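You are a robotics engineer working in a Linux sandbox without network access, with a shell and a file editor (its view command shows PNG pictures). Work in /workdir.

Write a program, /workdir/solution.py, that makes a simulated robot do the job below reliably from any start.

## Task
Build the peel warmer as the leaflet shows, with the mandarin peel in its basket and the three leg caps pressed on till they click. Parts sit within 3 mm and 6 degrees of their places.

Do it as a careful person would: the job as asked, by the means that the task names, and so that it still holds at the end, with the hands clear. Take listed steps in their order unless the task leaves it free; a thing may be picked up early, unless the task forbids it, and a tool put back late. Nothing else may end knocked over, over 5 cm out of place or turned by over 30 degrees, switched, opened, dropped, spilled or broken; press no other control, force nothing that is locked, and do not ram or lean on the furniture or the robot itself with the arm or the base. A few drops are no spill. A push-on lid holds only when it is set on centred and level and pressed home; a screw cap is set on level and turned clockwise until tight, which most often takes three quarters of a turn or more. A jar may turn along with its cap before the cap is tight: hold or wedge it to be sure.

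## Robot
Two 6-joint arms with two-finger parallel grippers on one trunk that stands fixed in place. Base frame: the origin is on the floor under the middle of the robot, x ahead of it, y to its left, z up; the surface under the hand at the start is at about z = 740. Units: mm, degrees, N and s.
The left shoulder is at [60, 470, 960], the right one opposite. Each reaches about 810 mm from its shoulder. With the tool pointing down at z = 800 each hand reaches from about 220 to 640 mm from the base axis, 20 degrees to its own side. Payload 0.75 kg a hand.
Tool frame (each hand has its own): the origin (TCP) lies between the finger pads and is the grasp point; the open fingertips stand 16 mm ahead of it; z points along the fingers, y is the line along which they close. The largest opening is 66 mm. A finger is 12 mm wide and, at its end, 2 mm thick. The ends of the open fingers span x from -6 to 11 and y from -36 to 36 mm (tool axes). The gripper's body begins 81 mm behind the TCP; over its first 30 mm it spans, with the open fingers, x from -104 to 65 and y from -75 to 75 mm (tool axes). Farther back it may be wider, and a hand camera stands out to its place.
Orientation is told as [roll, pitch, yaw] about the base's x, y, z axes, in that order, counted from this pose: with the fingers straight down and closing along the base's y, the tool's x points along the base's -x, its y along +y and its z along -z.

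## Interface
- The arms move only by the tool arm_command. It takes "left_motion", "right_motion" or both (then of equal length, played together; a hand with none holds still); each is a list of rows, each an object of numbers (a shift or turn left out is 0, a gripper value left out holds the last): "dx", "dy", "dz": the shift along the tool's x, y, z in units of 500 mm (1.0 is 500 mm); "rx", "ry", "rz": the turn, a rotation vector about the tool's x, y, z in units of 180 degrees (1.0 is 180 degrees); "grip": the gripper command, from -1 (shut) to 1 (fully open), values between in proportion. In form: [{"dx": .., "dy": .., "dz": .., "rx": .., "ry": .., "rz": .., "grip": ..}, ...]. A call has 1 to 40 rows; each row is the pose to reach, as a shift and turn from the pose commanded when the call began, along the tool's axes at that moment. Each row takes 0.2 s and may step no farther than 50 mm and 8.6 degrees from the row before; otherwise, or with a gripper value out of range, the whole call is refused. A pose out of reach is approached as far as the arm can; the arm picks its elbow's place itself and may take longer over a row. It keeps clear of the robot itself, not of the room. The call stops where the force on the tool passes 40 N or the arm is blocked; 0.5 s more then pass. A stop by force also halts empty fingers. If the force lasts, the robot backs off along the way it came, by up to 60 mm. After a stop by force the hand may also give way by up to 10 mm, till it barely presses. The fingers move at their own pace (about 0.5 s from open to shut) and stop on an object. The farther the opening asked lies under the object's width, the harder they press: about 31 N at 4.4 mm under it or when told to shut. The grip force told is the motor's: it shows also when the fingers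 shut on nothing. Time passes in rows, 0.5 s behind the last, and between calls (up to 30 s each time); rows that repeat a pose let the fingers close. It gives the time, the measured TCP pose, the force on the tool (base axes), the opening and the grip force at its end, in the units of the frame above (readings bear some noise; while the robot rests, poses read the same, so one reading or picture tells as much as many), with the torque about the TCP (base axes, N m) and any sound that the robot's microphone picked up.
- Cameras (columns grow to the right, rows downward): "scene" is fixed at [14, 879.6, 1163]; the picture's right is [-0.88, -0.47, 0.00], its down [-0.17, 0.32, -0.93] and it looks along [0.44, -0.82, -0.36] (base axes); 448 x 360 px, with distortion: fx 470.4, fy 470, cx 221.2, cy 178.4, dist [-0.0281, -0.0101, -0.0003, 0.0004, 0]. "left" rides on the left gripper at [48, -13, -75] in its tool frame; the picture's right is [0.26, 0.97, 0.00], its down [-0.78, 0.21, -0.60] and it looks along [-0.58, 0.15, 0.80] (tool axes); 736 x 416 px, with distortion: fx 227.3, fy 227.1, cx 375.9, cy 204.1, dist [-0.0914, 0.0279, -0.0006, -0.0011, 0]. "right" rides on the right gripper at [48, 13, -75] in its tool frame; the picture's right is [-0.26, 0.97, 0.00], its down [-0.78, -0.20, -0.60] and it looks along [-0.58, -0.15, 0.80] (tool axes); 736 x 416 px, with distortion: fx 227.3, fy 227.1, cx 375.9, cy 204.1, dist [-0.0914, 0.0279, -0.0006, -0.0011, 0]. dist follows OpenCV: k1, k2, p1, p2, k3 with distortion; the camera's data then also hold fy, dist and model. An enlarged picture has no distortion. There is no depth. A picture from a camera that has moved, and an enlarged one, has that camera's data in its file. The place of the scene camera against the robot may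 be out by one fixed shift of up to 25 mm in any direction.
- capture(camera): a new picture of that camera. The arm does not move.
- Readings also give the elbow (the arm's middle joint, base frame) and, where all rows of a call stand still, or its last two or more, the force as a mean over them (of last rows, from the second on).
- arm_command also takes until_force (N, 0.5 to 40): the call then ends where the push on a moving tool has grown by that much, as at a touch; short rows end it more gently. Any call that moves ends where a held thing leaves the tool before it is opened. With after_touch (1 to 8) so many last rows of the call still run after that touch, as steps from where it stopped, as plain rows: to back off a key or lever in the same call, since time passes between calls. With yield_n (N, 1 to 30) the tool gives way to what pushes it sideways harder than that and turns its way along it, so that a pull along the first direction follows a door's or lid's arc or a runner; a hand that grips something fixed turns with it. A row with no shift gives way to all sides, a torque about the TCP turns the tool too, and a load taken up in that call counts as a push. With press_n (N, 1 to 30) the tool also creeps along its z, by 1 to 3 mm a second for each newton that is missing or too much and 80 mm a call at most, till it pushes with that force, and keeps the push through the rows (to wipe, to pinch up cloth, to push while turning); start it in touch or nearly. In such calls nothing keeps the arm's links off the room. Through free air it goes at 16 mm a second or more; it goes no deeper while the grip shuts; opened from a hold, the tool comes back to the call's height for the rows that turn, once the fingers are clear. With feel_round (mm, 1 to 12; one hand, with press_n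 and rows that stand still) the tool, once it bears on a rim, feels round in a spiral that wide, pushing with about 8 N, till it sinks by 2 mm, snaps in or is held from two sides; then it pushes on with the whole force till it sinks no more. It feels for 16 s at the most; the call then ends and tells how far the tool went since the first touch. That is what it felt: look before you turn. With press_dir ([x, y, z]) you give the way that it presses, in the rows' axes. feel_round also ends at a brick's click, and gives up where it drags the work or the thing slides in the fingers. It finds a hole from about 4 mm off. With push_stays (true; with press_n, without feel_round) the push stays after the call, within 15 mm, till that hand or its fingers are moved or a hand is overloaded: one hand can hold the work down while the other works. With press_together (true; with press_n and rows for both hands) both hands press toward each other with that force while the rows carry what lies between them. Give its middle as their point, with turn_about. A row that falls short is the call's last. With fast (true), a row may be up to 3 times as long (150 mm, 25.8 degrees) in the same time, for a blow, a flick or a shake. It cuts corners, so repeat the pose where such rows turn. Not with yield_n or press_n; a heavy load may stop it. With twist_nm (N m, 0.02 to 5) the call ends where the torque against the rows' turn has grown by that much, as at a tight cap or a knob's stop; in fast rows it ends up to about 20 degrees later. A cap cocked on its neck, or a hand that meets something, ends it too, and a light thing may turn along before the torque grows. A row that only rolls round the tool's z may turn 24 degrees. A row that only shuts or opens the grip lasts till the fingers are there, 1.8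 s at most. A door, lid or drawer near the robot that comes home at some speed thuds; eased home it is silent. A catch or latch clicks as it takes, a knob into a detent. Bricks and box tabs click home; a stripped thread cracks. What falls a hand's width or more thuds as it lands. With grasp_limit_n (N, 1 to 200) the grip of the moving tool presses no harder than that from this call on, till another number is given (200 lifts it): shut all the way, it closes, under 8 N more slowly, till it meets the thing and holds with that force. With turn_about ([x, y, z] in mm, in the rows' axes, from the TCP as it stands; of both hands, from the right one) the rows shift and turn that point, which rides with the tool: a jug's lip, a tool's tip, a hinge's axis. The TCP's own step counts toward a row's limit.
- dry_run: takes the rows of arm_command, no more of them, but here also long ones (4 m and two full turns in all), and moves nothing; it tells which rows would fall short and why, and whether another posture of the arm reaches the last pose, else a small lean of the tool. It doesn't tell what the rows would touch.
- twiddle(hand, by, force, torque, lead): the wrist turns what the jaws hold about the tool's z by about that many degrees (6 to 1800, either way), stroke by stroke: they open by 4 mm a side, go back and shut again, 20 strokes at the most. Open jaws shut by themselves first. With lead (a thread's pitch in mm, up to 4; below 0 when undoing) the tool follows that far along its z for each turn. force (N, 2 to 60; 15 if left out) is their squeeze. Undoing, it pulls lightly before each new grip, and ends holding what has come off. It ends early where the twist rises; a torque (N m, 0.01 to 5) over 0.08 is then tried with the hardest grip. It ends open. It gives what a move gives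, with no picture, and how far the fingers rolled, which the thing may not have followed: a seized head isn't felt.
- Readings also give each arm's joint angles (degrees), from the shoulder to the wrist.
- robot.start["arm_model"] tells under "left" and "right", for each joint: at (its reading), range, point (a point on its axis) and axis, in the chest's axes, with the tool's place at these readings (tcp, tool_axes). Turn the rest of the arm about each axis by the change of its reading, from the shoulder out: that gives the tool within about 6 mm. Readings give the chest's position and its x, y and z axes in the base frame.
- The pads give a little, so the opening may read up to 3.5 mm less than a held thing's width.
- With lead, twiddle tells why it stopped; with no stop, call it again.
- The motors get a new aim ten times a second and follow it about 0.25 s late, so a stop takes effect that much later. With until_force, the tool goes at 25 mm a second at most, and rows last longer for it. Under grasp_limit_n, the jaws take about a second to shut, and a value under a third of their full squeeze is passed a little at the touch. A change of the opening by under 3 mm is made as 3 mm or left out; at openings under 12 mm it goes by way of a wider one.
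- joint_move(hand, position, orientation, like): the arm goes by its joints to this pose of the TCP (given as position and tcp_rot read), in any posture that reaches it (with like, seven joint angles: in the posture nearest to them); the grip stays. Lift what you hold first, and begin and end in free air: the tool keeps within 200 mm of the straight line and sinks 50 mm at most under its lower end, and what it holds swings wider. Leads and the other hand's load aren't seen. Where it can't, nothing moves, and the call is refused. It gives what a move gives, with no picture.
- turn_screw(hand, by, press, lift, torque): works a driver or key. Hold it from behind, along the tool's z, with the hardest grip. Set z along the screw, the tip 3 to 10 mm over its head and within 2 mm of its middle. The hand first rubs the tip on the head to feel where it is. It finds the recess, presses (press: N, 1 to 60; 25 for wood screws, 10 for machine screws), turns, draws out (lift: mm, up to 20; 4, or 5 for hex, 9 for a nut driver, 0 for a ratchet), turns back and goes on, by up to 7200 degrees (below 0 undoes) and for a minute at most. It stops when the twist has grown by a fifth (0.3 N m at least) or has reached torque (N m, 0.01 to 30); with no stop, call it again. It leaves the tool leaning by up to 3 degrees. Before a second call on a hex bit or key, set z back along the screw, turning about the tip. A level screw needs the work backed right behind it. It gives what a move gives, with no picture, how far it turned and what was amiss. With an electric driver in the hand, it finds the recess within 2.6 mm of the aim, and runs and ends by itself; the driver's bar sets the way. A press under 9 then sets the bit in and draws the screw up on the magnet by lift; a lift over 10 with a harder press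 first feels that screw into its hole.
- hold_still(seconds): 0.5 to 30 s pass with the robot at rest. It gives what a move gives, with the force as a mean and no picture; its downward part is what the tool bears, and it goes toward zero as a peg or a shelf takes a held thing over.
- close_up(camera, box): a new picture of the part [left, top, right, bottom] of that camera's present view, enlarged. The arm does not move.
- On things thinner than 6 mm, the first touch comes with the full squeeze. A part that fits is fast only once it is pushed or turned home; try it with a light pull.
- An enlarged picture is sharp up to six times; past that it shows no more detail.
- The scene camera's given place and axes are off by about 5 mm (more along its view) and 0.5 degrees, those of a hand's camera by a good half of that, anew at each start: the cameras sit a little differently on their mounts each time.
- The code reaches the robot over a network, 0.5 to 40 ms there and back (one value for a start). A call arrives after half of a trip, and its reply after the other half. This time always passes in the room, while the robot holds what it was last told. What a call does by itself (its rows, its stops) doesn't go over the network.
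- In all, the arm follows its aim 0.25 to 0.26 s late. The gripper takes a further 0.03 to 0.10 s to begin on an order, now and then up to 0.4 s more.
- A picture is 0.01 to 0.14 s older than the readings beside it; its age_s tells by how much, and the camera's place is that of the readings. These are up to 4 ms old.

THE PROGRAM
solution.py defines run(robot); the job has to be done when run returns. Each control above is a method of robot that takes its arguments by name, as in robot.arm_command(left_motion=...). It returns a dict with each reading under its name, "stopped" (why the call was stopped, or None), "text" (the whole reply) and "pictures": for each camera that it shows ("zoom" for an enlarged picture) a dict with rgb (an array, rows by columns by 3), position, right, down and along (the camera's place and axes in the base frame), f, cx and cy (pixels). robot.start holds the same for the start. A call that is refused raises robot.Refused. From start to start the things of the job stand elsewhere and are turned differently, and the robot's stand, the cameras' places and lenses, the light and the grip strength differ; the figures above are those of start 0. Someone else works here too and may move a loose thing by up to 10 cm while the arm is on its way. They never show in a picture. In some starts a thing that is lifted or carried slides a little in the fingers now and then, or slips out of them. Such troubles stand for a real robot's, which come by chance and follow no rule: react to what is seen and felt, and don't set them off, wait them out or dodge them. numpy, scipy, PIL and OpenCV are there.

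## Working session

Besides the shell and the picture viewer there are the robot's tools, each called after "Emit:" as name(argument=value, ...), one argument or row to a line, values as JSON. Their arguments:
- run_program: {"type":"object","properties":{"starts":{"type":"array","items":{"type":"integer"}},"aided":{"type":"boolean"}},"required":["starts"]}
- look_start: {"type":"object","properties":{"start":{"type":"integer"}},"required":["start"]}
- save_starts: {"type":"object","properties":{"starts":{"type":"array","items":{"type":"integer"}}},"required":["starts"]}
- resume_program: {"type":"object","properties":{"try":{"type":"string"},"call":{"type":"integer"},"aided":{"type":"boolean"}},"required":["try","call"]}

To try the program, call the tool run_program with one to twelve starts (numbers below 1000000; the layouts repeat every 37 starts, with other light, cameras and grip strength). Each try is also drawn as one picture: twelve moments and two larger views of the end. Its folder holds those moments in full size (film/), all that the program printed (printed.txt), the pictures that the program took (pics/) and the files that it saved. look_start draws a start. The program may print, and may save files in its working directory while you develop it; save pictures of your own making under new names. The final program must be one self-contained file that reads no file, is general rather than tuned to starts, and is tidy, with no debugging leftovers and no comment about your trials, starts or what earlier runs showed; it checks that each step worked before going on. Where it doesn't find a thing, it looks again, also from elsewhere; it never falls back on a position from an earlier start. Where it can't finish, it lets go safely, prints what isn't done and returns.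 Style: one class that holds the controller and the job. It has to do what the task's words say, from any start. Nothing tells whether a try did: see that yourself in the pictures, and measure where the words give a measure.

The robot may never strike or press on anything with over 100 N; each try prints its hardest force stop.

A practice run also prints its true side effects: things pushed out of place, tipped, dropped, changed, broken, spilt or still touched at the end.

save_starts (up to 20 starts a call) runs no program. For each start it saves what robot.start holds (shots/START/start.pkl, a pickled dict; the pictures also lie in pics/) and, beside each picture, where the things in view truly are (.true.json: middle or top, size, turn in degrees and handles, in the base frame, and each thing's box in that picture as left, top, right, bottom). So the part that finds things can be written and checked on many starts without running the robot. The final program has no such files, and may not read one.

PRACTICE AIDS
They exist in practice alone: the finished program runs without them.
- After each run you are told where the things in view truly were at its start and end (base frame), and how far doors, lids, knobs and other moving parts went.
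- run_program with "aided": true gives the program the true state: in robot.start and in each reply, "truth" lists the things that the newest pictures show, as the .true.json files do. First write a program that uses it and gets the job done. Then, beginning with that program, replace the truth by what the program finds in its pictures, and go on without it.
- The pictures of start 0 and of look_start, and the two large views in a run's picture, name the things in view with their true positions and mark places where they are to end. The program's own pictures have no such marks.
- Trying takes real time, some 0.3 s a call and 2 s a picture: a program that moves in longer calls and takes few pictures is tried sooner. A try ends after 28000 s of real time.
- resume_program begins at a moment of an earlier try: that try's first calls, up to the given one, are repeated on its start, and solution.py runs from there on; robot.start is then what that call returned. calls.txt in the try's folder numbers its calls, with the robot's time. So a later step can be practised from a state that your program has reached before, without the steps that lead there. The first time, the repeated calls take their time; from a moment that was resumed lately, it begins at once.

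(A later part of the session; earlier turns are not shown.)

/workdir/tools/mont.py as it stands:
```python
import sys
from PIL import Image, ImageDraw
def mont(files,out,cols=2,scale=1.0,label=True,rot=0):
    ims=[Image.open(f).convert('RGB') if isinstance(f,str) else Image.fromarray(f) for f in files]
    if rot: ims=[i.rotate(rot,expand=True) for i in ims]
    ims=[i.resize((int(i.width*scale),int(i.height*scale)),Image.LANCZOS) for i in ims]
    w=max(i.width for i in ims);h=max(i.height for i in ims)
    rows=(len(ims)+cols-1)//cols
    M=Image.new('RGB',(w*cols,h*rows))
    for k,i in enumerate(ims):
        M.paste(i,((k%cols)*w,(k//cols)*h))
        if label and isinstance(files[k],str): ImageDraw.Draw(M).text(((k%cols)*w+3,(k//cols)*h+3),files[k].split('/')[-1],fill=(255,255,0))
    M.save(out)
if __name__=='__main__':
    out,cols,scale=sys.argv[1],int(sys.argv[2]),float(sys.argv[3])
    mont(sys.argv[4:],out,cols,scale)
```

Emit:
run_program(
  starts=[82,85,86,87,88,89,90,91,92,93,94,95],
)

```text
start 82: the program ran to its end; ended at 1101 s after 953 calls; force stops 0; side effects: none; picture: runs/057_start82/film.png
truly, at the start (base frame, mm): peel warmer base middle [410.0, -40.0, 755.0], turned -95.0 degrees; tealight holder middle [282.0, 110.0, 754.0], turned -88.0 degrees; tealight middle [286.0, 184.0, 756.0], turned 91.0 degrees; glass chimney middle [307.0, 366.0, 774.0], turned 20.0 degrees; brass leg middle [367.0, 114.0, 807.0], turned -88.0 degrees; brass leg middle [432.0, 116.0, 807.0], turned -88.0 degrees; brass leg middle [497.0, 118.0, 807.0], turned -88.0 degrees; pot ring middle [436.0, 276.0, 759.0], turned -88.0 degrees; copper pot middle [460.0, -208.0, 776.0], turned -90.0 degrees; steeping basket middle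 [541.0, -332.0, 771.0], turned 119.0 degrees; mandarin peel middle [280.0, -405.0, 758.0], turned 29.0 degrees; copper lid middle [292.0, -268.0, 764.0], turned -98.0 degrees; leg cap middle [432.0, -353.0, 757.0], turned -23.0 degrees; leg cap middle [273.0, -465.0, 751.0], turned -118.0 degrees; leg cap middle [334.0, -382.0, 757.0], turned -28.0 degrees; peel warmer parts board middle [385.0, -300.0, 744.0], turned -90.0 degrees
truly, at the end (base frame, mm): peel warmer base middle [410.0, -40.0, 755.0], turned -95.0 degrees; tealight holder middle [410.0, -40.0, 758.0], turned 28.0 degrees; tealight middle [410.0, -40.0, 767.0], turned -178.0 degrees; glass chimney middle [411.0, -41.0, 778.0], turned 62.0 degrees; brass leg middle [472.0, -46.0, 811.0], turned -104.0 degrees; brass leg middle [375.0, -91.0, 811.0], turned 172.0 degrees; brass leg middle [385.0, 16.0, 811.0], turned -93.0 degrees; pot ring middle [405.0, -48.0, 856.0], turned 145.0 degrees; copper pot middle [410.0, -40.0, 850.0], turned -22.0 degrees; steeping basket middle [410.0, -41.0, 866.0], turned 172.0 degrees; copper lid middle [410.0, -41.0, 897.0], turned 172.0 degrees; leg cap middle [375.0, -91.0, 869.0], turned 55.0 degrees; leg cap middle [472.0, -46.0, 869.0], turned 46.0 degrees; leg cap middle [385.0, 16.0, 869.0], turned 98.0 degrees; peel warmer parts board middle [387.0, -299.0, 744.0], turned -90.0 degrees; peel warmer parts board middle [383.0, 229.0, 753.0], turned -88.0 degrees
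copper pot: stopped in row 4 (right hand): the held thing left the tool; the commanded pose is now the measured one
The peel warmer is built.

start 85: the program ran to its end; ended at 1072 s after 915 calls; force stops 0; side effects: none; picture: runs/057_start85/film.png
truly, at the start (base frame, mm): peel warmer base middle [497.0, 17.0, 755.0], turned -97.0 degrees; tealight holder middle [317.0, 141.0, 754.0], turned 91.0 degrees; tealight middle [334.0, 295.0, 756.0], turned 26.0 degrees; glass chimney middle [355.0, 402.0, 774.0], turned 38.0 degrees; brass leg middle [412.0, 170.0, 807.0], turned -87.0 degrees; brass leg middle [477.0, 173.0, 807.0], turned -87.0 degrees; brass leg middle [542.0, 177.0, 807.0], turned -87.0 degrees; pot ring middle [478.0, 334.0, 759.0], turned -87.0 degrees; copper pot middle [516.0, -155.0, 776.0], turned -89.0 degrees; steeping basket middle [579.0, -274.0, 772.0], turned 176.0 degrees; mandarin peel middle [373.0, -337.0, 758.0], turned -157.0 degrees; copper lid middle [413.0, -228.0, 764.0], turned -89.0 degrees; leg cap middle [388.0, -123.0, 757.0], turned 168.0 degrees; leg cap middle [450.0, -309.0, 757.0], turned 155.0 degrees; leg cap middle [344.0, -99.0, 757.0], turned 83.0 degrees; peel warmer parts board middle [442.0, -248.0, 744.0], turned -89.0 degrees
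truly, at the end (base frame, mm): peel warmer base middle [497.0, 17.0, 755.0], turned -97.0 degrees; tealight holder middle [497.0, 17.0, 758.0], turned 12.0 degrees; tealight middle [497.0, 18.0, 767.0], turned -67.0 degrees; glass chimney middle [498.0, 17.0, 778.0], turned 79.0 degrees; brass leg middle [559.0, 9.0, 811.0], turned -174.0 degrees; brass leg middle [460.0, -33.0, 811.0], turned -88.0 degrees; brass leg middle [473.0, 74.0, 811.0], turned -93.0 degrees; pot ring middle [492.0, 9.0, 856.0], turned 143.0 degrees; copper pot middle [498.0, 18.0, 850.0], turned -156.0 degrees; steeping basket middle [498.0, 17.0, 866.0], turned 121.0 degrees; copper lid middle [497.0, 17.0, 897.0], turned -157.0 degrees; leg cap middle [473.0, 74.0, 869.0], turned 149.0 degrees; leg cap middle [460.0, -33.0, 869.0], turned 87.0 degrees; leg cap middle [559.0, 9.0, 869.0], turned 75.0 degrees; peel warmer parts board middle [425.0, 286.0, 753.0], turned -87.0 degrees; peel warmer parts board middle [442.0, -248.0, 744.0], turned -89.0 degrees
The peel warmer is built.

start 86: the program ran to its end; ended at 1014 s after 896 calls; force stops 0; side effects: none; picture: runs/057_start86/film.png
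truly, at the start (base frame, mm): peel warmer base middle [482.0, 60.0, 755.0], turned -92.0 degrees; tealight holder middle [339.0, 169.0, 752.0], turned 43.0 degrees; tealight middle [284.0, 457.0, 754.0], turned 172.0 degrees; glass chimney middle [325.0, 324.0, 774.0], turned 113.0 degrees; brass leg middle [415.0, 215.0, 807.0], turned -90.0 degrees; brass leg middle [480.0, 215.0, 807.0], turned -90.0 degrees; brass leg middle [545.0, 215.0, 807.0], turned -90.0 degrees; pot ring middle [489.0, 375.0, 759.0], turned -90.0 degrees; copper pot middle [513.0, -111.0, 776.0], turned -91.0 degrees; steeping basket middle [562.0, -244.0, 772.0], turned -177.0 degrees; mandarin peel middle [456.0, -343.0, 758.0], turned -57.0 degrees; copper lid middle [408.0, -180.0, 764.0], turned -91.0 degrees; leg cap middle [409.0, -103.0, 757.0], turned -13.0 degrees; leg cap middle [363.0, -243.0, 757.0], turned -163.0 degrees; leg cap middle [310.0, -275.0, 757.0], turned -28.0 degrees; peel warmer parts board middle [435.0, 330.0, 753.0], turned -90.0 degrees
truly, at the end (base frame, mm): peel warmer base middle [482.0, 60.0, 755.0], turned -92.0 degrees; tealight holder middle [482.0, 60.0, 758.0], turned 96.0 degrees; tealight middle [482.0, 60.0, 767.0], turned -3.0 degrees; glass chimney middle [482.0, 61.0, 778.0], turned 3.0 degrees; brass leg middle [544.0, 57.0, 811.0], turned 172.0 degrees; brass leg middle [449.0, 7.0, 811.0], turned -101.0 degrees; brass leg middle [454.0, 115.0, 811.0], turned -102.0 degrees; pot ring middle [492.0, 59.0, 856.0], turned -92.0 degrees; copper pot middle [484.0, 60.0, 850.0], turned -8.0 degrees; steeping basket middle [483.0, 59.0, 866.0], turned -84.0 degrees; copper lid middle [483.0, 59.0, 897.0], turned 3.0 degrees; leg cap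 middle [449.0, 7.0, 869.0], turned 57.0 degrees; leg cap middle [454.0, 115.0, 869.0], turned -69.0 degrees; leg cap middle [544.0, 57.0, 869.0], turned 102.0 degrees; peel warmer parts board middle [436.0, 329.0, 753.0], turned -90.0 degrees; peel warmer parts board middle [435.0, -201.0, 744.0], turned -91.0 degrees
The peel warmer is built.

start 87: the program ran to its end; ended at 1105 s after 973 calls; force stops 0; side effects: none; picture: runs/057_start87/film.png
truly, at the start (base frame, mm): peel warmer base middle [511.0, -29.0, 755.0], turned -88.0 degrees; tealight holder middle [381.0, 273.0, 754.0], turned 27.0 degrees; tealight middle [497.0, 392.0, 756.0], turned 87.0 degrees; glass chimney middle [394.0, 372.0, 774.0], turned 67.0 degrees; brass leg middle [452.0, 130.0, 807.0], turned -94.0 degrees; brass leg middle [517.0, 125.0, 807.0], turned -94.0 degrees; brass leg middle [581.0, 121.0, 807.0], turned -94.0 degrees; pot ring middle [536.0, 285.0, 759.0], turned -94.0 degrees; copper pot middle [578.0, -219.0, 776.0], turned 8.0 degrees; steeping basket middle [556.0, -394.0, 772.0], turned 5.0 degrees; mandarin peel middle [431.0, -163.0, 758.0], turned -77.0 degrees; copper lid middle [345.0, -172.0, 764.0], turned 101.0 degrees; leg cap middle [353.0, -429.0, 757.0], turned 10.0 degrees; leg cap middle [530.0, -307.0, 757.0], turned -39.0 degrees; leg cap middle [384.0, -244.0, 757.0], turned 138.0 degrees; peel warmer parts board middle [485.0, -300.0, 744.0], turned -90.0 degrees
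truly, at the end (base frame, mm): peel warmer base middle [511.0, -29.0, 755.0], turned -88.0 degrees; tealight holder middle [511.0, -29.0, 758.0], turned -68.0 degrees; tealight middle [511.0, -29.0, 767.0], turned 148.0 degrees; glass chimney middle [511.0, -29.0, 778.0], turned 105.0 degrees; brass leg middle [573.0, -27.0, 812.0], turned -131.0 degrees; brass leg middle [481.0, -84.0, 812.0], turned -60.0 degrees; brass leg middle [479.0, 24.0, 811.0], turned -113.0 degrees; pot ring middle [506.0, -37.0, 856.0], turned 152.0 degrees; copper pot middle [511.0, -30.0, 850.0], turned 106.0 degrees; steeping basket middle [511.0, -30.0, 867.0], turned 113.0 degrees; copper lid middle [511.0, -29.0, 898.0], turned 163.0 degrees; leg cap middle [573.0, -27.0, 869.0], turned -73.0 degrees; leg cap middle [481.0, -84.0, 869.0], turned -109.0 degrees; leg cap middle [479.0, 24.0, 869.0], turned 68.0 degrees; peel warmer parts board middle [485.0, -300.0, 744.0], turned -90.0 degrees; peel warmer parts board middle [479.0, 243.0, 753.0], turned -94.0 degrees
The peel warmer is built.

start 88: the program ran to its end; ended at 1110 s after 974 calls; force stops 0; side effects: none; picture: runs/057_start88/film.png
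truly, at the start (base frame, mm): peel warmer base middle [509.0, 15.0, 755.0], turned -87.0 degrees; tealight holder middle [329.0, 139.0, 751.0], turned 29.0 degrees; tealight middle [335.0, 236.0, 755.0], turned 48.0 degrees; glass chimney middle [414.0, 428.0, 774.0], turned -115.0 degrees; brass leg middle [465.0, 165.0, 807.0], turned -90.0 degrees; brass leg middle [530.0, 165.0, 807.0], turned -90.0 degrees; brass leg middle [595.0, 165.0, 807.0], turned -90.0 degrees; pot ring middle [539.0, 325.0, 759.0], turned -90.0 degrees; copper pot middle [562.0, -157.0, 776.0], turned -92.0 degrees; steeping basket middle [601.0, -274.0, 772.0], turned 95.0 degrees; mandarin peel middle [439.0, -116.0, 758.0], turned -19.0 degrees; copper lid middle [439.0, -195.0, 764.0], turned 83.0 degrees; leg cap middle [370.0, -217.0, 757.0], turned 168.0 degrees; leg cap middle [415.0, -381.0, 757.0], turned 128.0 degrees; leg cap middle [399.0, -323.0, 757.0], turned 37.0 degrees; peel warmer parts board middle [484.0, -247.0, 744.0], turned -92.0 degrees
truly, at the end (base frame, mm): peel warmer base middle [509.0, 15.0, 755.0], turned -87.0 degrees; tealight holder middle [509.0, 16.0, 758.0], turned 152.0 degrees; tealight middle [509.0, 16.0, 767.0], turned 173.0 degrees; glass chimney middle [509.0, 15.0, 778.0], turned -86.0 degrees; brass leg middle [571.0, 19.0, 811.0], turned 154.0 degrees; brass leg middle [481.0, -41.0, 812.0], turned -125.0 degrees; brass leg middle [475.0, 67.0, 812.0], turned -98.0 degrees; pot ring middle [505.0, 7.0, 856.0], turned 153.0 degrees; copper pot middle [509.0, 16.0, 850.0], turned -65.0 degrees; steeping basket middle [509.0, 15.0, 867.0], turned -166.0 degrees; mandarin peel middle [513.0, 16.0, 855.0], turned -70.0 degrees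; copper lid middle [509.0, 15.0, 898.0], turned 15.0 degrees; leg cap middle [571.0, 19.0, 869.0], turned 76.0 degrees; leg cap middle [481.0, -41.0, 869.0], turned 72.0 degrees; leg cap middle [475.0, 67.0, 869.0], turned -20.0 degrees; peel warmer parts board middle [485.0, 280.0, 753.0], turned -90.0 degrees
leg cap: it is not where it was
The peel warmer is built.

start 89: the program ran to its end; ended at 1088 s after 972 calls; force stops 0; side effects: none; picture: runs/057_start89/film.png
truly, at the start (base frame, mm): peel warmer base middle [485.0, 13.0, 755.0], turned -94.0 degrees; tealight holder middle [313.0, 142.0, 754.0], turned 26.0 degrees; tealight middle [284.0, 421.0, 754.0], turned -147.0 degrees; glass chimney middle [356.0, 318.0, 774.0], turned 104.0 degrees; brass leg middle [415.0, 165.0, 807.0], turned -90.0 degrees; brass leg middle [480.0, 165.0, 807.0], turned -90.0 degrees; brass leg middle [545.0, 165.0, 807.0], turned -90.0 degrees; pot ring middle [489.0, 325.0, 759.0], turned -90.0 degrees; copper pot middle [506.0, -202.0, 776.0], turned -95.0 degrees; steeping basket middle [522.0, -380.0, 772.0], turned -123.0 degrees; mandarin peel middle [391.0, -364.0, 758.0], turned 73.0 degrees; copper lid middle [397.0, -264.0, 764.0], turned -95.0 degrees; leg cap middle [310.0, -240.0, 757.0], turned -152.0 degrees; leg cap middle [435.0, -147.0, 757.0], turned -38.0 degrees; leg cap middle [316.0, -301.0, 757.0], turned 51.0 degrees; peel warmer parts board middle [423.0, -287.0, 744.0], turned -95.0 degrees
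truly, at the end (base frame, mm): peel warmer base middle [485.0, 13.0, 755.0], turned -94.0 degrees; tealight holder middle [485.0, 13.0, 758.0], turned -61.0 degrees; tealight middle [485.0, 12.0, 767.0], turned 40.0 degrees; glass chimney middle [485.0, 13.0, 778.0], turned -8.0 degrees; brass leg middle [547.0, 8.0, 811.0], turned 160.0 degrees; brass leg middle [450.0, -38.0, 811.0], turned 159.0 degrees; brass leg middle [458.0, 69.0, 811.0], turned -105.0 degrees; pot ring middle [480.0, 5.0, 856.0], turned 146.0 degrees; copper pot middle [486.0, 12.0, 850.0], turned -4.0 degrees; steeping basket middle [486.0, 12.0, 866.0], turned 41.0 degrees; copper lid middle [486.0, 13.0, 897.0], turned -171.0 degrees; leg cap middle [547.0, 8.0, 869.0], turned 155.0 degrees; leg cap middle [450.0, -38.0, 869.0], turned 65.0 degrees; leg cap middle [458.0, 69.0, 869.0], turned -3.0 degrees; peel warmer parts board middle [423.0, -287.0, 744.0], turned -95.0 degrees; peel warmer parts board middle [435.0, 280.0, 753.0], turned -90.0 degrees
The peel warmer is built.

start 90: the program ran to its end; ended at 1229 s after 1074 calls; force stops 0; side effects: none; picture: runs/057_start90/film.png
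truly, at the start (base frame, mm): peel warmer base middle [471.0, 11.0, 755.0], turned -91.0 degrees; tealight holder middle [316.0, 179.0, 754.0], turned -56.0 degrees; tealight middle [374.0, 424.0, 756.0], turned -24.0 degrees; glass chimney middle [287.0, 391.0, 774.0], turned 51.0 degrees; brass leg middle [412.0, 168.0, 807.0], turned -90.0 degrees; brass leg middle [477.0, 168.0, 807.0], turned -90.0 degrees; brass leg middle [542.0, 168.0, 807.0], turned -90.0 degrees; pot ring middle [486.0, 328.0, 759.0], turned -90.0 degrees; copper pot middle [520.0, -149.0, 776.0], turned 91.0 degrees; steeping basket middle [571.0, -309.0, 772.0], turned 55.0 degrees; mandarin peel middle [316.0, -223.0, 758.0], turned -132.0 degrees; copper lid middle [380.0, -414.0, 763.0], turned -45.0 degrees; leg cap middle [472.0, -249.0, 757.0], turned -13.0 degrees; leg cap middle [390.0, -264.0, 757.0], turned -67.0 degrees; leg cap middle [370.0, -138.0, 757.0], turned -166.0 degrees; peel warmer parts board middle [431.0, 283.0, 753.0], turned -90.0 degrees
truly, at the end (base frame, mm): peel warmer base middle [471.0, 11.0, 755.0], turned -91.0 degrees; tealight holder middle [471.0, 11.0, 758.0], turned -142.0 degrees; tealight middle [471.0, 11.0, 767.0], turned 46.0 degrees; glass chimney middle [472.0, 11.0, 778.0], turned 98.0 degrees; brass leg middle [533.0, 10.0, 811.0], turned 162.0 degrees; brass leg middle [439.0, -42.0, 812.0], turned 161.0 degrees; brass leg middle [442.0, 66.0, 811.0], turned -101.0 degrees; pot ring middle [481.0, 11.0, 856.0], turned -91.0 degrees; copper pot middle [472.0, 11.0, 850.0], turned 70.0 degrees; steeping basket middle [472.0, 11.0, 867.0], turned 19.0 degrees; copper lid middle [472.0, 11.0, 898.0], turned 122.0 degrees; leg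 cap middle [439.0, -42.0, 869.0], turned -2.0 degrees; leg cap middle [442.0, 66.0, 869.0], turned 23.0 degrees; leg cap middle [533.0, 10.0, 869.0], turned -141.0 degrees; peel warmer parts board middle [431.0, 283.0, 753.0], turned -90.0 degrees; peel warmer parts board middle [434.0, -252.0, 744.0], turned -92.0 degrees
pot ring: stopped in row 6 (left hand): the held thing left the tool; the commanded pose is now the measured one
copper lid: stopped in row 6 (right hand): the held thing left the tool; the commanded pose is now the measured one
The peel warmer is built.

start 91: the program ran to its end; ended at 1306 s after 1089 calls; force stops 1, the hardest at 40 N; side effects: none; picture: runs/057_start91/film.png
truly, at the start (base frame, mm): peel warmer base middle [535.0, -35.0, 755.0], turned -90.0 degrees; tealight holder middle [331.0, 197.0, 752.0], turned -4.0 degrees; tealight middle [423.0, 212.0, 756.0], turned -69.0 degrees; glass chimney middle [353.0, 367.0, 774.0], turned 69.0 degrees; brass leg middle [467.0, 137.0, 807.0], turned -88.0 degrees; brass leg middle [532.0, 140.0, 807.0], turned -88.0 degrees; brass leg middle [597.0, 142.0, 807.0], turned -88.0 degrees; pot ring middle [536.0, 300.0, 759.0], turned -88.0 degrees; copper pot middle [561.0, -209.0, 776.0], turned -91.0 degrees; steeping basket middle [576.0, -400.0, 772.0], turned -146.0 degrees; mandarin peel middle [479.0, -296.0, 758.0], turned -1.0 degrees; copper lid middle [356.0, -207.0, 764.0], turned -63.0 degrees; leg cap middle [485.0, -205.0, 757.0], turned 133.0 degrees; leg cap middle [321.0, -369.0, 749.0], turned -83.0 degrees; leg cap middle [485.0, -394.0, 757.0], turned 153.0 degrees; peel warmer parts board middle [483.0, 253.0, 753.0], turned -88.0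 degrees
truly, at the end (base frame, mm): peel warmer base middle [535.0, -35.0, 755.0], turned -90.0 degrees; tealight holder middle [535.0, -34.0, 758.0], turned 114.0 degrees; tealight middle [534.0, -34.0, 767.0], turned -9.0 degrees; glass chimney middle [534.0, -34.0, 778.0], turned 115.0 degrees; brass leg middle [597.0, -35.0, 812.0], turned -87.0 degrees; brass leg middle [504.0, -89.0, 812.0], turned -163.0 degrees; brass leg middle [504.0, 19.0, 811.0], turned -98.0 degrees; pot ring middle [530.0, -43.0, 856.0], turned 150.0 degrees; copper pot middle [534.0, -36.0, 850.0], turned -104.0 degrees; steeping basket middle [533.0, -37.0, 867.0], turned -11.0 degrees; copper lid middle [533.0, -38.0, 898.0], turned 21.0 degrees; leg cap middle [504.0, 19.0, 869.0], turned -165.0 degrees; leg cap middle [504.0, -89.0, 869.0], turned 136.0 degrees; leg cap middle [596.0, -35.0, 869.0], turned -135.0 degrees; peel warmer parts board middle [484.0, -300.0, 744.0], turned -91.0 degrees; peel warmer parts board middle [483.0, 253.0, 753.0], turned -88.0 degrees
leg cap: it is not to be seen
leg cap: not seated yet
steeping basket: stopped in row 4 (right hand): the force on the tool passed its limit at 40 N (the readings are from after the stop); the commanded pose is now the measured one
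steeping basket: it is not to be seen
The peel warmer is built.

start 92: the program ran to its end; ended at 976 s after 878 calls; force stops 0; side effects: none; picture: runs/057_start92/film.png
truly, at the start (base frame, mm): peel warmer base middle [460.0, 61.0, 755.0], turned -95.0 degrees; tealight holder middle [308.0, 347.0, 754.0], turned -117.0 degrees; tealight middle [412.0, 276.0, 756.0], turned -83.0 degrees; glass chimney middle [367.0, 456.0, 774.0], turned -81.0 degrees; brass leg middle [414.0, 234.0, 807.0], turned -90.0 degrees; brass leg middle [479.0, 234.0, 807.0], turned -90.0 degrees; brass leg middle [544.0, 234.0, 807.0], turned -90.0 degrees; pot ring middle [488.0, 394.0, 759.0], turned -90.0 degrees; copper pot middle [509.0, -139.0, 776.0], turned -93.0 degrees; steeping basket middle [528.0, -289.0, 772.0], turned 84.0 degrees; mandarin peel middle [285.0, -342.0, 758.0], turned -94.0 degrees; copper lid middle [403.0, -206.0, 764.0], turned -93.0 degrees; leg cap middle [320.0, -249.0, 757.0], turned 99.0 degrees; leg cap middle [435.0, -363.0, 757.0], turned 169.0 degrees; leg cap middle [376.0, -99.0, 757.0], turned -73.0 degrees; peel warmer parts board middle [430.0, -227.0, 744.0], turned -93.0 degrees
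truly, at the end (base frame, mm): peel warmer base middle [460.0, 61.0, 755.0], turned -95.0 degrees; tealight holder middle [460.0, 61.0, 758.0], turned -15.0 degrees; tealight middle [460.0, 61.0, 767.0], turned -28.0 degrees; glass chimney middle [460.0, 61.0, 778.0], turned 141.0 degrees; brass leg middle [522.0, 55.0, 811.0], turned -124.0 degrees; brass leg middle [425.0, 10.0, 812.0], turned -105.0 degrees; brass leg middle [434.0, 117.0, 812.0], turned -109.0 degrees; pot ring middle [454.0, 53.0, 856.0], turned 145.0 degrees; copper pot middle [460.0, 60.0, 850.0], turned -3.0 degrees; steeping basket middle [459.0, 60.0, 867.0], turned -176.0 degrees; copper lid middle [460.0, 60.0, 898.0], turned -3.0 degrees; leg cap middle [522.0, 55.0, 869.0], turned 9.0 degrees; leg cap middle [424.0, 9.0, 869.0], turned 116.0 degrees; leg cap middle [434.0, 117.0, 869.0], turned -103.0 degrees; peel warmer parts board middle [434.0, 349.0, 753.0], turned -90.0 degrees; peel warmer parts board middle [430.0, -227.0, 744.0], turned -93.0 degrees
The peel warmer is built.

start 93: the program ran to its end; ended at 1040 s after 918 calls; force stops 0; side effects: none; picture: runs/057_start93/film.png
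truly, at the start (base frame, mm): peel warmer base middle [485.0, -85.0, 755.0], turned -90.0 degrees; tealight holder middle [357.0, 215.0, 754.0], turned -123.0 degrees; tealight middle [367.0, 140.0, 756.0], turned 166.0 degrees; glass chimney middle [363.0, 320.0, 774.0], turned -95.0 degrees; brass leg middle [413.0, 61.0, 807.0], turned -91.0 degrees; brass leg middle [478.0, 59.0, 807.0], turned -91.0 degrees; brass leg middle [543.0, 58.0, 807.0], turned -91.0 degrees; pot ring middle [491.0, 219.0, 759.0], turned -91.0 degrees; copper pot middle [510.0, -258.0, 776.0], turned -90.0 degrees; steeping basket middle [591.0, -460.0, 771.0], turned -12.0 degrees; mandarin peel middle [482.0, -497.0, 758.0], turned 109.0 degrees; copper lid middle [407.0, -330.0, 764.0], turned -90.0 degrees; leg cap middle [454.0, -403.0, 757.0], turned -120.0 degrees; leg cap middle [302.0, -338.0, 757.0], turned -118.0 degrees; leg cap middle [319.0, -502.0, 757.0], turned 145.0 degrees; peel warmer parts board middle [435.0, -350.0, 744.0], turned -90.0 degrees
truly, at the end (base frame, mm): peel warmer base middle [485.0, -85.0, 755.0], turned -90.0 degrees; tealight holder middle [485.0, -84.0, 758.0], turned 142.0 degrees; tealight middle [485.0, -85.0, 767.0], turned 95.0 degrees; glass chimney middle [484.0, -85.0, 778.0], turned 135.0 degrees; brass leg middle [547.0, -85.0, 811.0], turned -112.0 degrees; brass leg middle [454.0, -139.0, 811.0], turned 175.0 degrees; brass leg middle [454.0, -31.0, 812.0], turned -109.0 degrees; pot ring middle [481.0, -92.0, 856.0], turned 150.0 degrees; copper pot middle [485.0, -85.0, 850.0], turned -64.0 degrees; steeping basket middle [485.0, -86.0, 866.0], turned 60.0 degrees; mandarin peel middle [484.0, -88.0, 855.0], turned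 -155.0 degrees; copper lid middle [484.0, -85.0, 897.0], turned 20.0 degrees; leg cap middle [454.0, -139.0, 869.0], turned -34.0 degrees; leg cap middle [547.0, -85.0, 869.0], turned 161.0 degrees; leg cap middle [454.0, -31.0, 869.0], turned -93.0 degrees; peel warmer parts board middle [435.0, -350.0, 744.0], turned -90.0 degrees
The peel warmer is built.

start 94: the program ran to its end; ended at 1039 s after 910 calls; force stops 0; side effects: none; picture: runs/057_start94/film.png
truly, at the start (base frame, mm): peel warmer base middle [547.0, 23.0, 755.0], turned -93.0 degrees; tealight holder middle [380.0, 165.0, 754.0], turned -90.0 degrees; tealight middle [531.0, 220.0, 756.0], turned 40.0 degrees; glass chimney middle [327.0, 246.0, 772.0], turned 167.0 degrees; brass leg middle [465.0, 165.0, 807.0], turned -90.0 degrees; brass leg middle [530.0, 165.0, 807.0], turned -90.0 degrees; brass leg middle [595.0, 165.0, 807.0], turned -90.0 degrees; pot ring middle [539.0, 325.0, 759.0], turned -90.0 degrees; copper pot middle [563.0, -159.0, 776.0], turned -90.0 degrees; steeping basket middle [604.0, -376.0, 772.0], turned -64.0 degrees; mandarin peel middle [473.0, -317.0, 758.0], turned -135.0 degrees; copper lid middle [460.0, -232.0, 764.0], turned -90.0 degrees; leg cap middle [358.0, -281.0, 757.0], turned -115.0 degrees; leg cap middle [375.0, -104.0, 757.0], turned -124.0 degrees; leg cap middle [484.0, -159.0, 757.0], turned 57.0 degrees; peel warmer parts board middle [489.0, -252.0, 744.0], turned -90.0 degrees
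truly, at the end (base frame, mm): peel warmer base middle [547.0, 23.0, 755.0], turned -93.0 degrees; tealight holder middle [546.0, 24.0, 758.0], turned 174.0 degrees; tealight middle [546.0, 24.0, 767.0], turned 75.0 degrees; glass chimney middle [547.0, 23.0, 778.0], turned -98.0 degrees; brass leg middle [609.0, 21.0, 811.0], turned -176.0 degrees; brass leg middle [513.0, -29.0, 812.0], turned -156.0 degrees; brass leg middle [518.0, 79.0, 811.0], turned -90.0 degrees; pot ring middle [542.0, 15.0, 856.0], turned 147.0 degrees; copper pot middle [547.0, 23.0, 850.0], turned -20.0 degrees; steeping basket middle [547.0, 23.0, 867.0], turned 42.0 degrees; copper lid middle [547.0, 23.0, 898.0], turned -149.0 degrees; leg cap middle [609.0, 21.0, 869.0], turned 16.0 degrees; leg cap middle [518.0, 79.0, 869.0], turned -103.0 degrees; leg cap middle [513.0, -29.0, 869.0], turned 115.0 degrees; peel warmer parts board middle [485.0, 280.0, 753.0], turned -90.0 degrees; peel warmer parts board middle [489.0, -252.0, 744.0], turned -90.0 degrees
copper lid: it is not where it was
The peel warmer is built.

start 95: the program ran to its end; ended at 1149 s after 974 calls; force stops 0; side effects: none; picture: runs/057_start95/film.png
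truly, at the start (base frame, mm): peel warmer base middle [545.0, 19.0, 755.0], turned 3.0 degrees; tealight holder middle [397.0, 149.0, 754.0], turned 5.0 degrees; tealight middle [380.0, 245.0, 756.0], turned -90.0 degrees; glass chimney middle [359.0, 379.0, 774.0], turned -12.0 degrees; brass leg middle [465.0, 165.0, 807.0], turned -90.0 degrees; brass leg middle [530.0, 165.0, 807.0], turned -90.0 degrees; brass leg middle [595.0, 165.0, 807.0], turned -90.0 degrees; pot ring middle [539.0, 325.0, 759.0], turned -90.0 degrees; copper pot middle [560.0, -158.0, 776.0], turned -90.0 degrees; steeping basket middle [647.0, -290.0, 770.0], turned 36.0 degrees; mandarin peel middle [447.0, -122.0, 758.0], turned 131.0 degrees; copper lid middle [358.0, -373.0, 764.0], turned 158.0 degrees; leg cap middle [377.0, -207.0, 757.0], turned 75.0 degrees; leg cap middle [534.0, -382.0, 757.0], turned 20.0 degrees; leg cap middle [471.0, -311.0, 757.0], turned -132.0 degrees; peel warmer parts board middle [485.0, 280.0, 753.0], turned -90.0 degrees
truly, at the end (base frame, mm): peel warmer base middle [545.0, 19.0, 755.0], turned 3.0 degrees; tealight holder middle [545.0, 19.0, 758.0], turned -82.0 degrees; tealight middle [546.0, 20.0, 767.0], turned -8.0 degrees; glass chimney middle [545.0, 19.0, 778.0], turned 33.0 degrees; brass leg middle [600.0, -9.0, 811.0], turned 172.0 degrees; brass leg middle [493.0, -14.0, 812.0], turned -87.0 degrees; brass leg middle [542.0, 81.0, 811.0], turned -105.0 degrees; pot ring middle [537.0, 14.0, 856.0], turned 122.0 degrees; copper pot middle [546.0, 19.0, 850.0], turned -128.0 degrees; steeping basket middle [547.0, 20.0, 867.0], turned 80.0 degrees; mandarin peel middle [546.0, 20.0, 855.0], turned 147.0 degrees; copper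 lid middle [546.0, 19.0, 898.0], turned 96.0 degrees; leg cap middle [542.0, 81.0, 869.0], turned -27.0 degrees; leg cap middle [493.0, -14.0, 869.0], turned -32.0 degrees; leg cap middle [600.0, -9.0, 869.0], turned 164.0 degrees; peel warmer parts board middle [485.0, 280.0, 753.0], turned -90.0 degrees
mandarin peel: it cannot be seated as it lies in the fingers
The peel warmer is built.
```

```bash
cd /workdir/runs/057_start91 && ls; ls pics | tail -24; tail -45 calls.txt | cut -c1-220; grep -n "force on" calls.txt | cut -c1-200
```

```text
calls.txt
film
film.png
pics
printed.txt
solution.py
982_right.json
982_right.png
983_zoom.json
983_zoom.png
984_zoom.json
984_zoom.png
985_zoom.json
985_zoom.png
988_left.json
988_left.png
989_zoom.json
989_zoom.png
990_zoom.json
990_zoom.png
991_zoom.json
991_zoom.png
994_left.json
994_left.png
995_zoom.json
995_zoom.png
996_zoom.json
996_zoom.png
997_zoom.json
997_zoom.png
1045 1262.3 s arm_command
1046 1263.2 s arm_command
1047 1264.4 s arm_command
1048 1265.3 s arm_command
1049 1266.2 s arm_command
1050 1267.9 s arm_command
1051 1269.8 s arm_command
1052 1269.9 s close_up
1053 1275.2 s arm_command
1054 1275.2 s close_up
1055 1275.3 s close_up
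1056 1276.0 s close_up
1057 1277.5 s arm_command
1058 1277.5 s close_up
1059 1277.6 s close_up
1060 1277.9 s close_up
1061 1279.0 s arm_command
1062 1279.0 s close_up
1063 1279.1 s close_up
1064 1279.4 s close_up
1065 1280.6 s arm_command
1066 1281.6 s arm_command
1067 1282.5 s arm_command
1068 1283.4 s arm_command
1069 1284.3 s arm_command
1070 1285.3 s arm_command
1071 1286.2 s arm_command
1072 1287.1 s arm_command
1073 1288.0 s arm_command
1074 1289.0 s arm_command
1075 1289.9 s arm_command
1076 1290.8 s arm_command
1077 1291.7 s arm_command
1078 1292.7 s arm_command
1079 1294.0 s arm_command
1080 1295.1 s arm_command
1081 1297.4 s arm_command
1082 1297.4 s close_up
1083 1298.3 s close_up
1084 1298.4 s close_up
1085 1300.2 s arm_command
1086 1302.1 s arm_command
1087 1302.1 s close_up
1088 1302.9 s close_up
1089 1306.3 s arm_command
```

View /workdir/runs/057_start91/film.png

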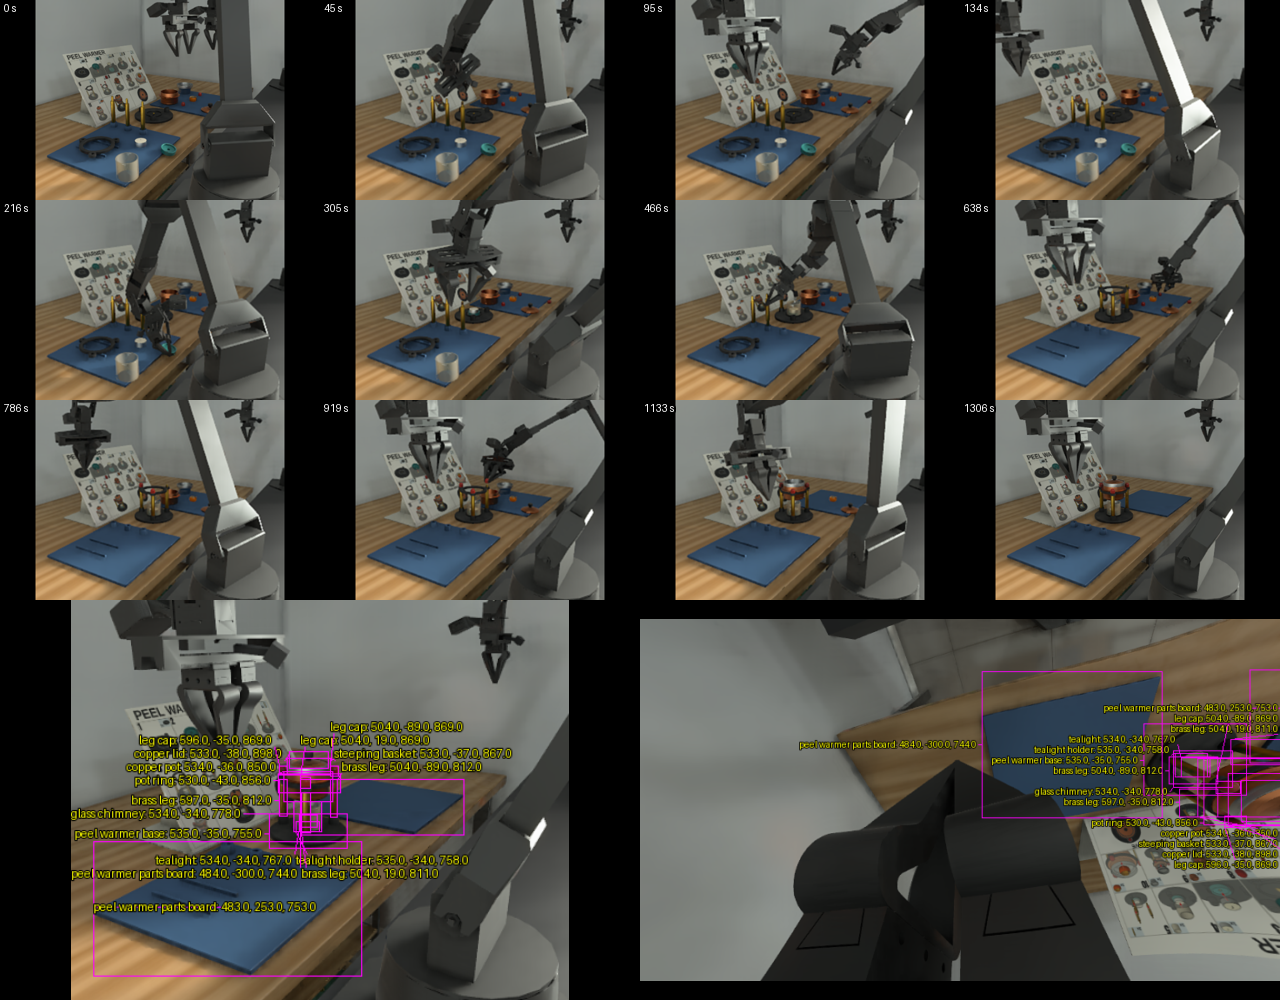

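```bash
cd /workdir/runs/057_start91 && cat pics/1088_zoom.json; echo; python3 - <<'EOF'
import sys; sys.path.insert(0,'/workdir/tools')
from mont import mont
import cv2,numpy as np
ims=[cv2.imread(f'pics/{i}_zoom.png')[...,::-1] for i in(1083,1084,1087,1088)]
ims=[np.ascontiguousarray(cv2.resize((255*(im/255)**.7).astype(np.uint8),None,fx=1.2,fy=1.2)) for im in ims]
mont(ims,'/workdir/scratch/o.png',2)
EOF
```

```text
cat: pics/1088_zoom.json: No such file or directory
[ WARN:0@0.010] global loadsave.cpp:275 findDecoder imread_('pics/1083_zoom.png'): can't open/read file: check file path/integrity
Traceback (most recent call last):
  File "<stdin>", line 4, in <module>
TypeError: 'NoneType' object is not subscriptable
```

View /workdir/scratch/o.png

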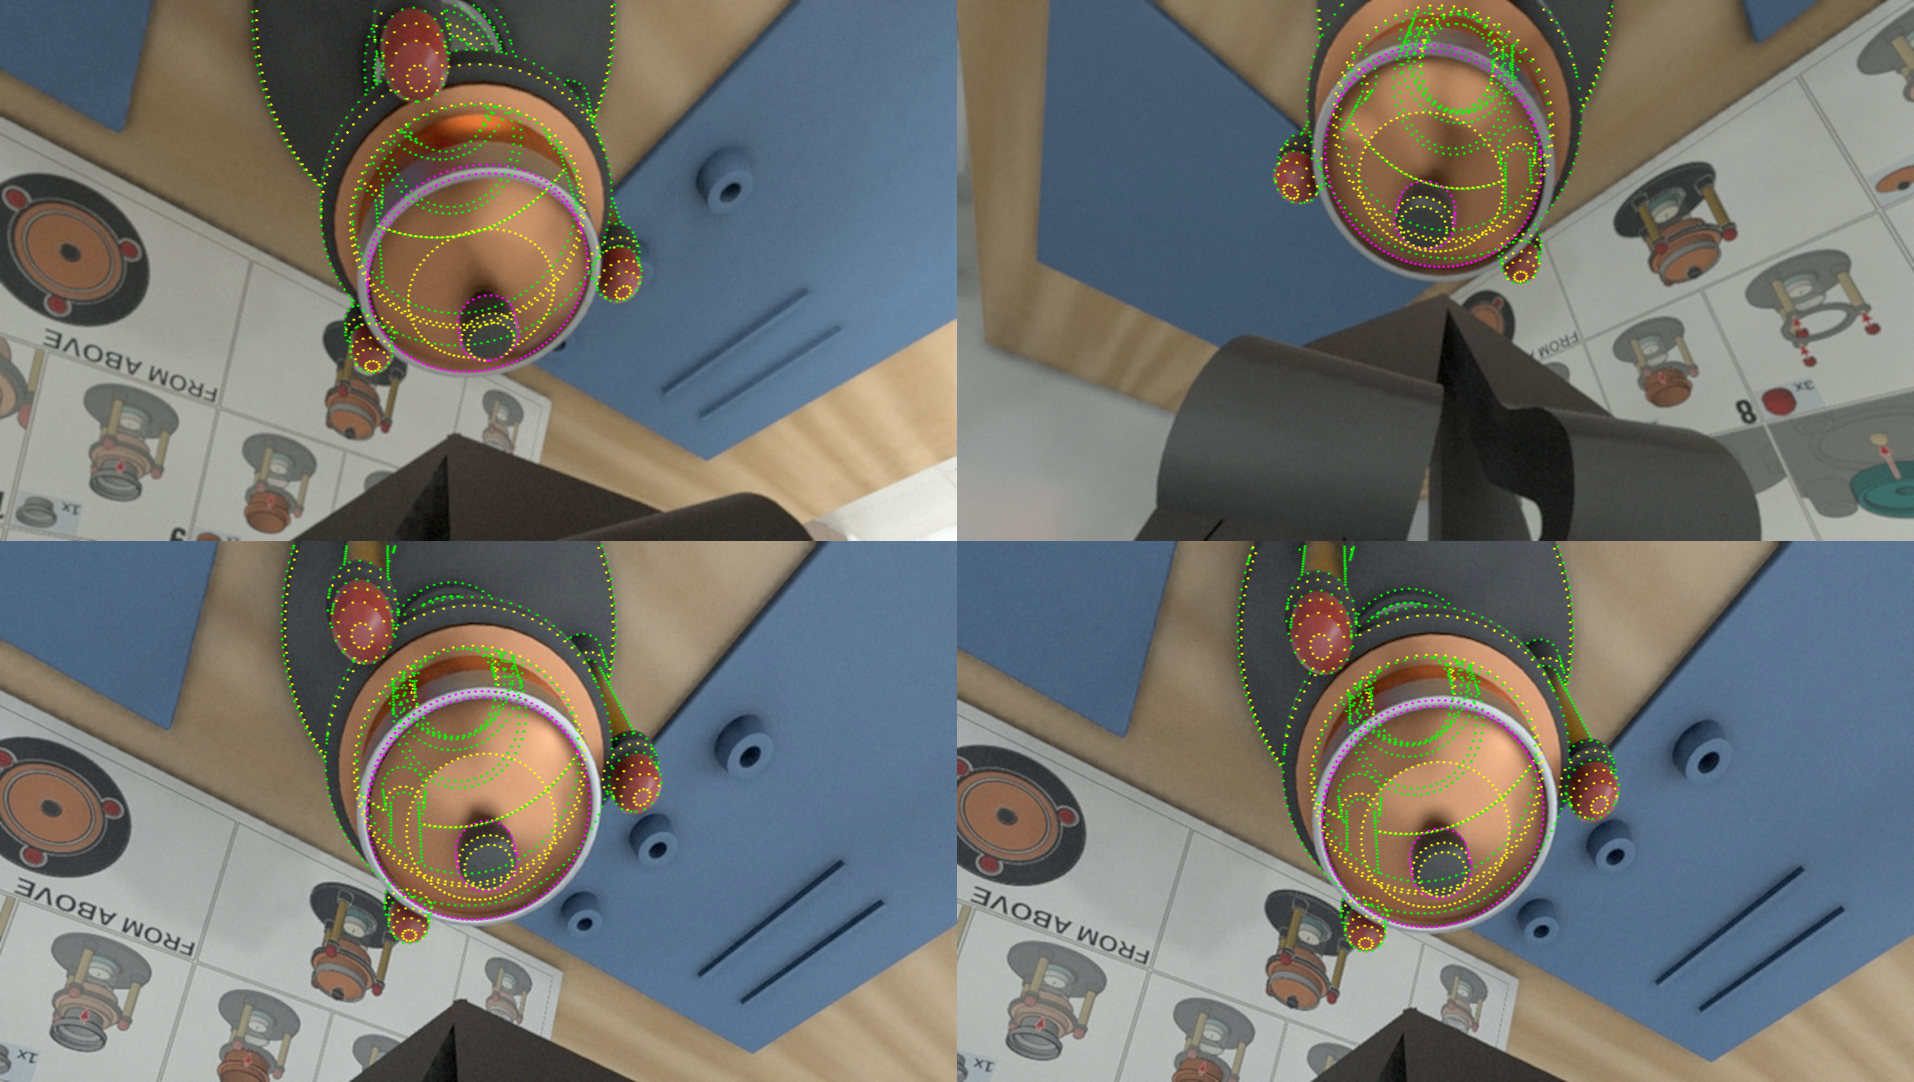

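```bash
cd /workdir/runs/057_start91 && ls pics | grep png | sort -n | tail -22 | tr '\n' ' '; echo; ls pics | grep -c png; grep -c "close_up\|capture" calls.txt; awk '{print $1,$2,$4}' calls.txt | sed -n '900,1010p' | tr '\n' ';'; ls film
```

```text
1090_zoom.png 1091_zoom.png 1092_zoom.png 1094_right.png 1095_zoom.png 1098_zoom.png 1100_zoom.png 1113_zoom.png 1115_zoom.png 1116_zoom.png 1117_zoom.png 1119_zoom.png 1120_zoom.png 1121_zoom.png 1123_zoom.png 1124_zoom.png 1125_zoom.png 1143_zoom.png 1144_zoom.png 1145_zoom.png 1148_zoom.png 1149_zoom.png 
375
372
900 1089.6 arm_command;901 1089.6 capture;902 1089.7 close_up;903 1090.6 close_up;904 1091.5 close_up;905 1095.1 arm_command;906 1098.4 arm_command;907 1098.5 capture;908 1098.6 close_up;909 1099.5 close_up;910 1100.4 close_up;911 1103.8 arm_command;912 1103.8 capture;913 1103.9 close_up;914 1104.9 close_up;915 1106.0 close_up;916 1109.3 arm_command;917 1112.4 arm_command;918 1112.4 capture;919 1112.6 close_up;920 1113.3 close_up;921 1114.0 close_up;922 1117.3 arm_command;923 1119.9 arm_command;924 1119.9 capture;925 1120.0 close_up;926 1120.8 close_up;927 1121.9 close_up;928 1124.7 arm_command;929 1127.7 arm_command;930 1127.7 capture;931 1127.8 close_up;932 1128.5 close_up;933 1129.4 close_up;934 1133.1 arm_command;935 1133.1 capture;936 1133.2 close_up;937 1134.1 close_up;938 1134.9 close_up;939 1137.1 arm_command;940 1139.7 arm_command;941 1139.7 capture;942 1139.8 close_up;943 1140.9 close_up;944 1141.7 close_up;945 1144.4 arm_command;946 1147.0 arm_command;947 1147.0 capture;948 1147.1 close_up;949 1147.8 close_up;950 1148.5 close_up;951 1151.0 arm_command;952 1153.2 arm_command;953 1153.2 capture;954 1153.3 close_up;955 1154.0 close_up;956 1154.9 close_up;957 1157.5 arm_command;958 1160.1 arm_command;959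 1160.1 capture;960 1160.2 close_up;961 1161.0 close_up;962 1162.2 close_up;963 1164.7 arm_command;964 1167.0 arm_command;965 1167.0 capture;966 1167.2 close_up;967 1167.8 close_up;968 1168.6 close_up;969 1171.2 arm_command;970 1173.8 arm_command;971 1173.8 capture;972 1173.9 close_up;973 1174.9 close_up;974 1175.6 close_up;975 1178.3 arm_command;976 1180.2 arm_command;977 1180.2 capture;978 1180.3 close_up;979 1181.2 close_up;980 1182.4 close_up;981 1184.0 joint_move;982 1186.8 arm_command;983 1186.8 close_up;984 1187.6 close_up;985 1188.4 close_up;986 1188.6 close_up;987 1191.1 arm_command;988 1191.1 capture;989 1191.2 close_up;990 1198.8 arm_command;991 1202.2 arm_command;992 1202.2 close_up;993 1204.3 arm_command;994 1204.3 close_up;995 1205.7 arm_command;996 1206.9 arm_command;997 1207.8 arm_command;998 1208.7 arm_command;999 1211.6 arm_command;1000 1213.6 arm_command;1001 1213.6 close_up;1002 1218.5 arm_command;1003 1218.5 close_up;1004 1218.8 close_up;1005 1219.2 close_up;1006 1220.9 arm_command;1007 1220.9 close_up;1008 1221.2 close_up;1009 1221.9 close_up;1010 1223.5 arm_command;00_0s.png
01_45s.png
02_95s.png
03_134s.png
04_216s.png
05_305s.png
06_466s.png
07_638s.png
08_786s.png
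09_919s.png
10_1133s.png
11_1306s.png
```

```bash
cd /workdir/runs/057_start91 && cat pics/1149_zoom.json; echo; python3 - <<'EOF'
import sys; sys.path.insert(0,'/workdir/tools')
from mont import mont
import cv2,numpy as np
ims=[cv2.imread(f'pics/{i}_zoom.png')[...,::-1] for i in(1144,1145,1148,1149)]
ims=[np.ascontiguousarray(cv2.resize((255*(im/255)**.7).astype(np.uint8),None,fx=1.2,fy=1.2)) for im in ims]
mont(ims,'/workdir/scratch/o.png',2)
EOF
```

```text
{"position": [446.4, -115.3, 1088.3], "right": [-0.5107, 0.8545, 0.094], "down": [0.5281, 0.2255, 0.8187], "along": [0.6784, 0.4678, -0.5665], "f": 453.4, "cx": 367.2, "cy": 440.1, "age_s": 0.02}
```

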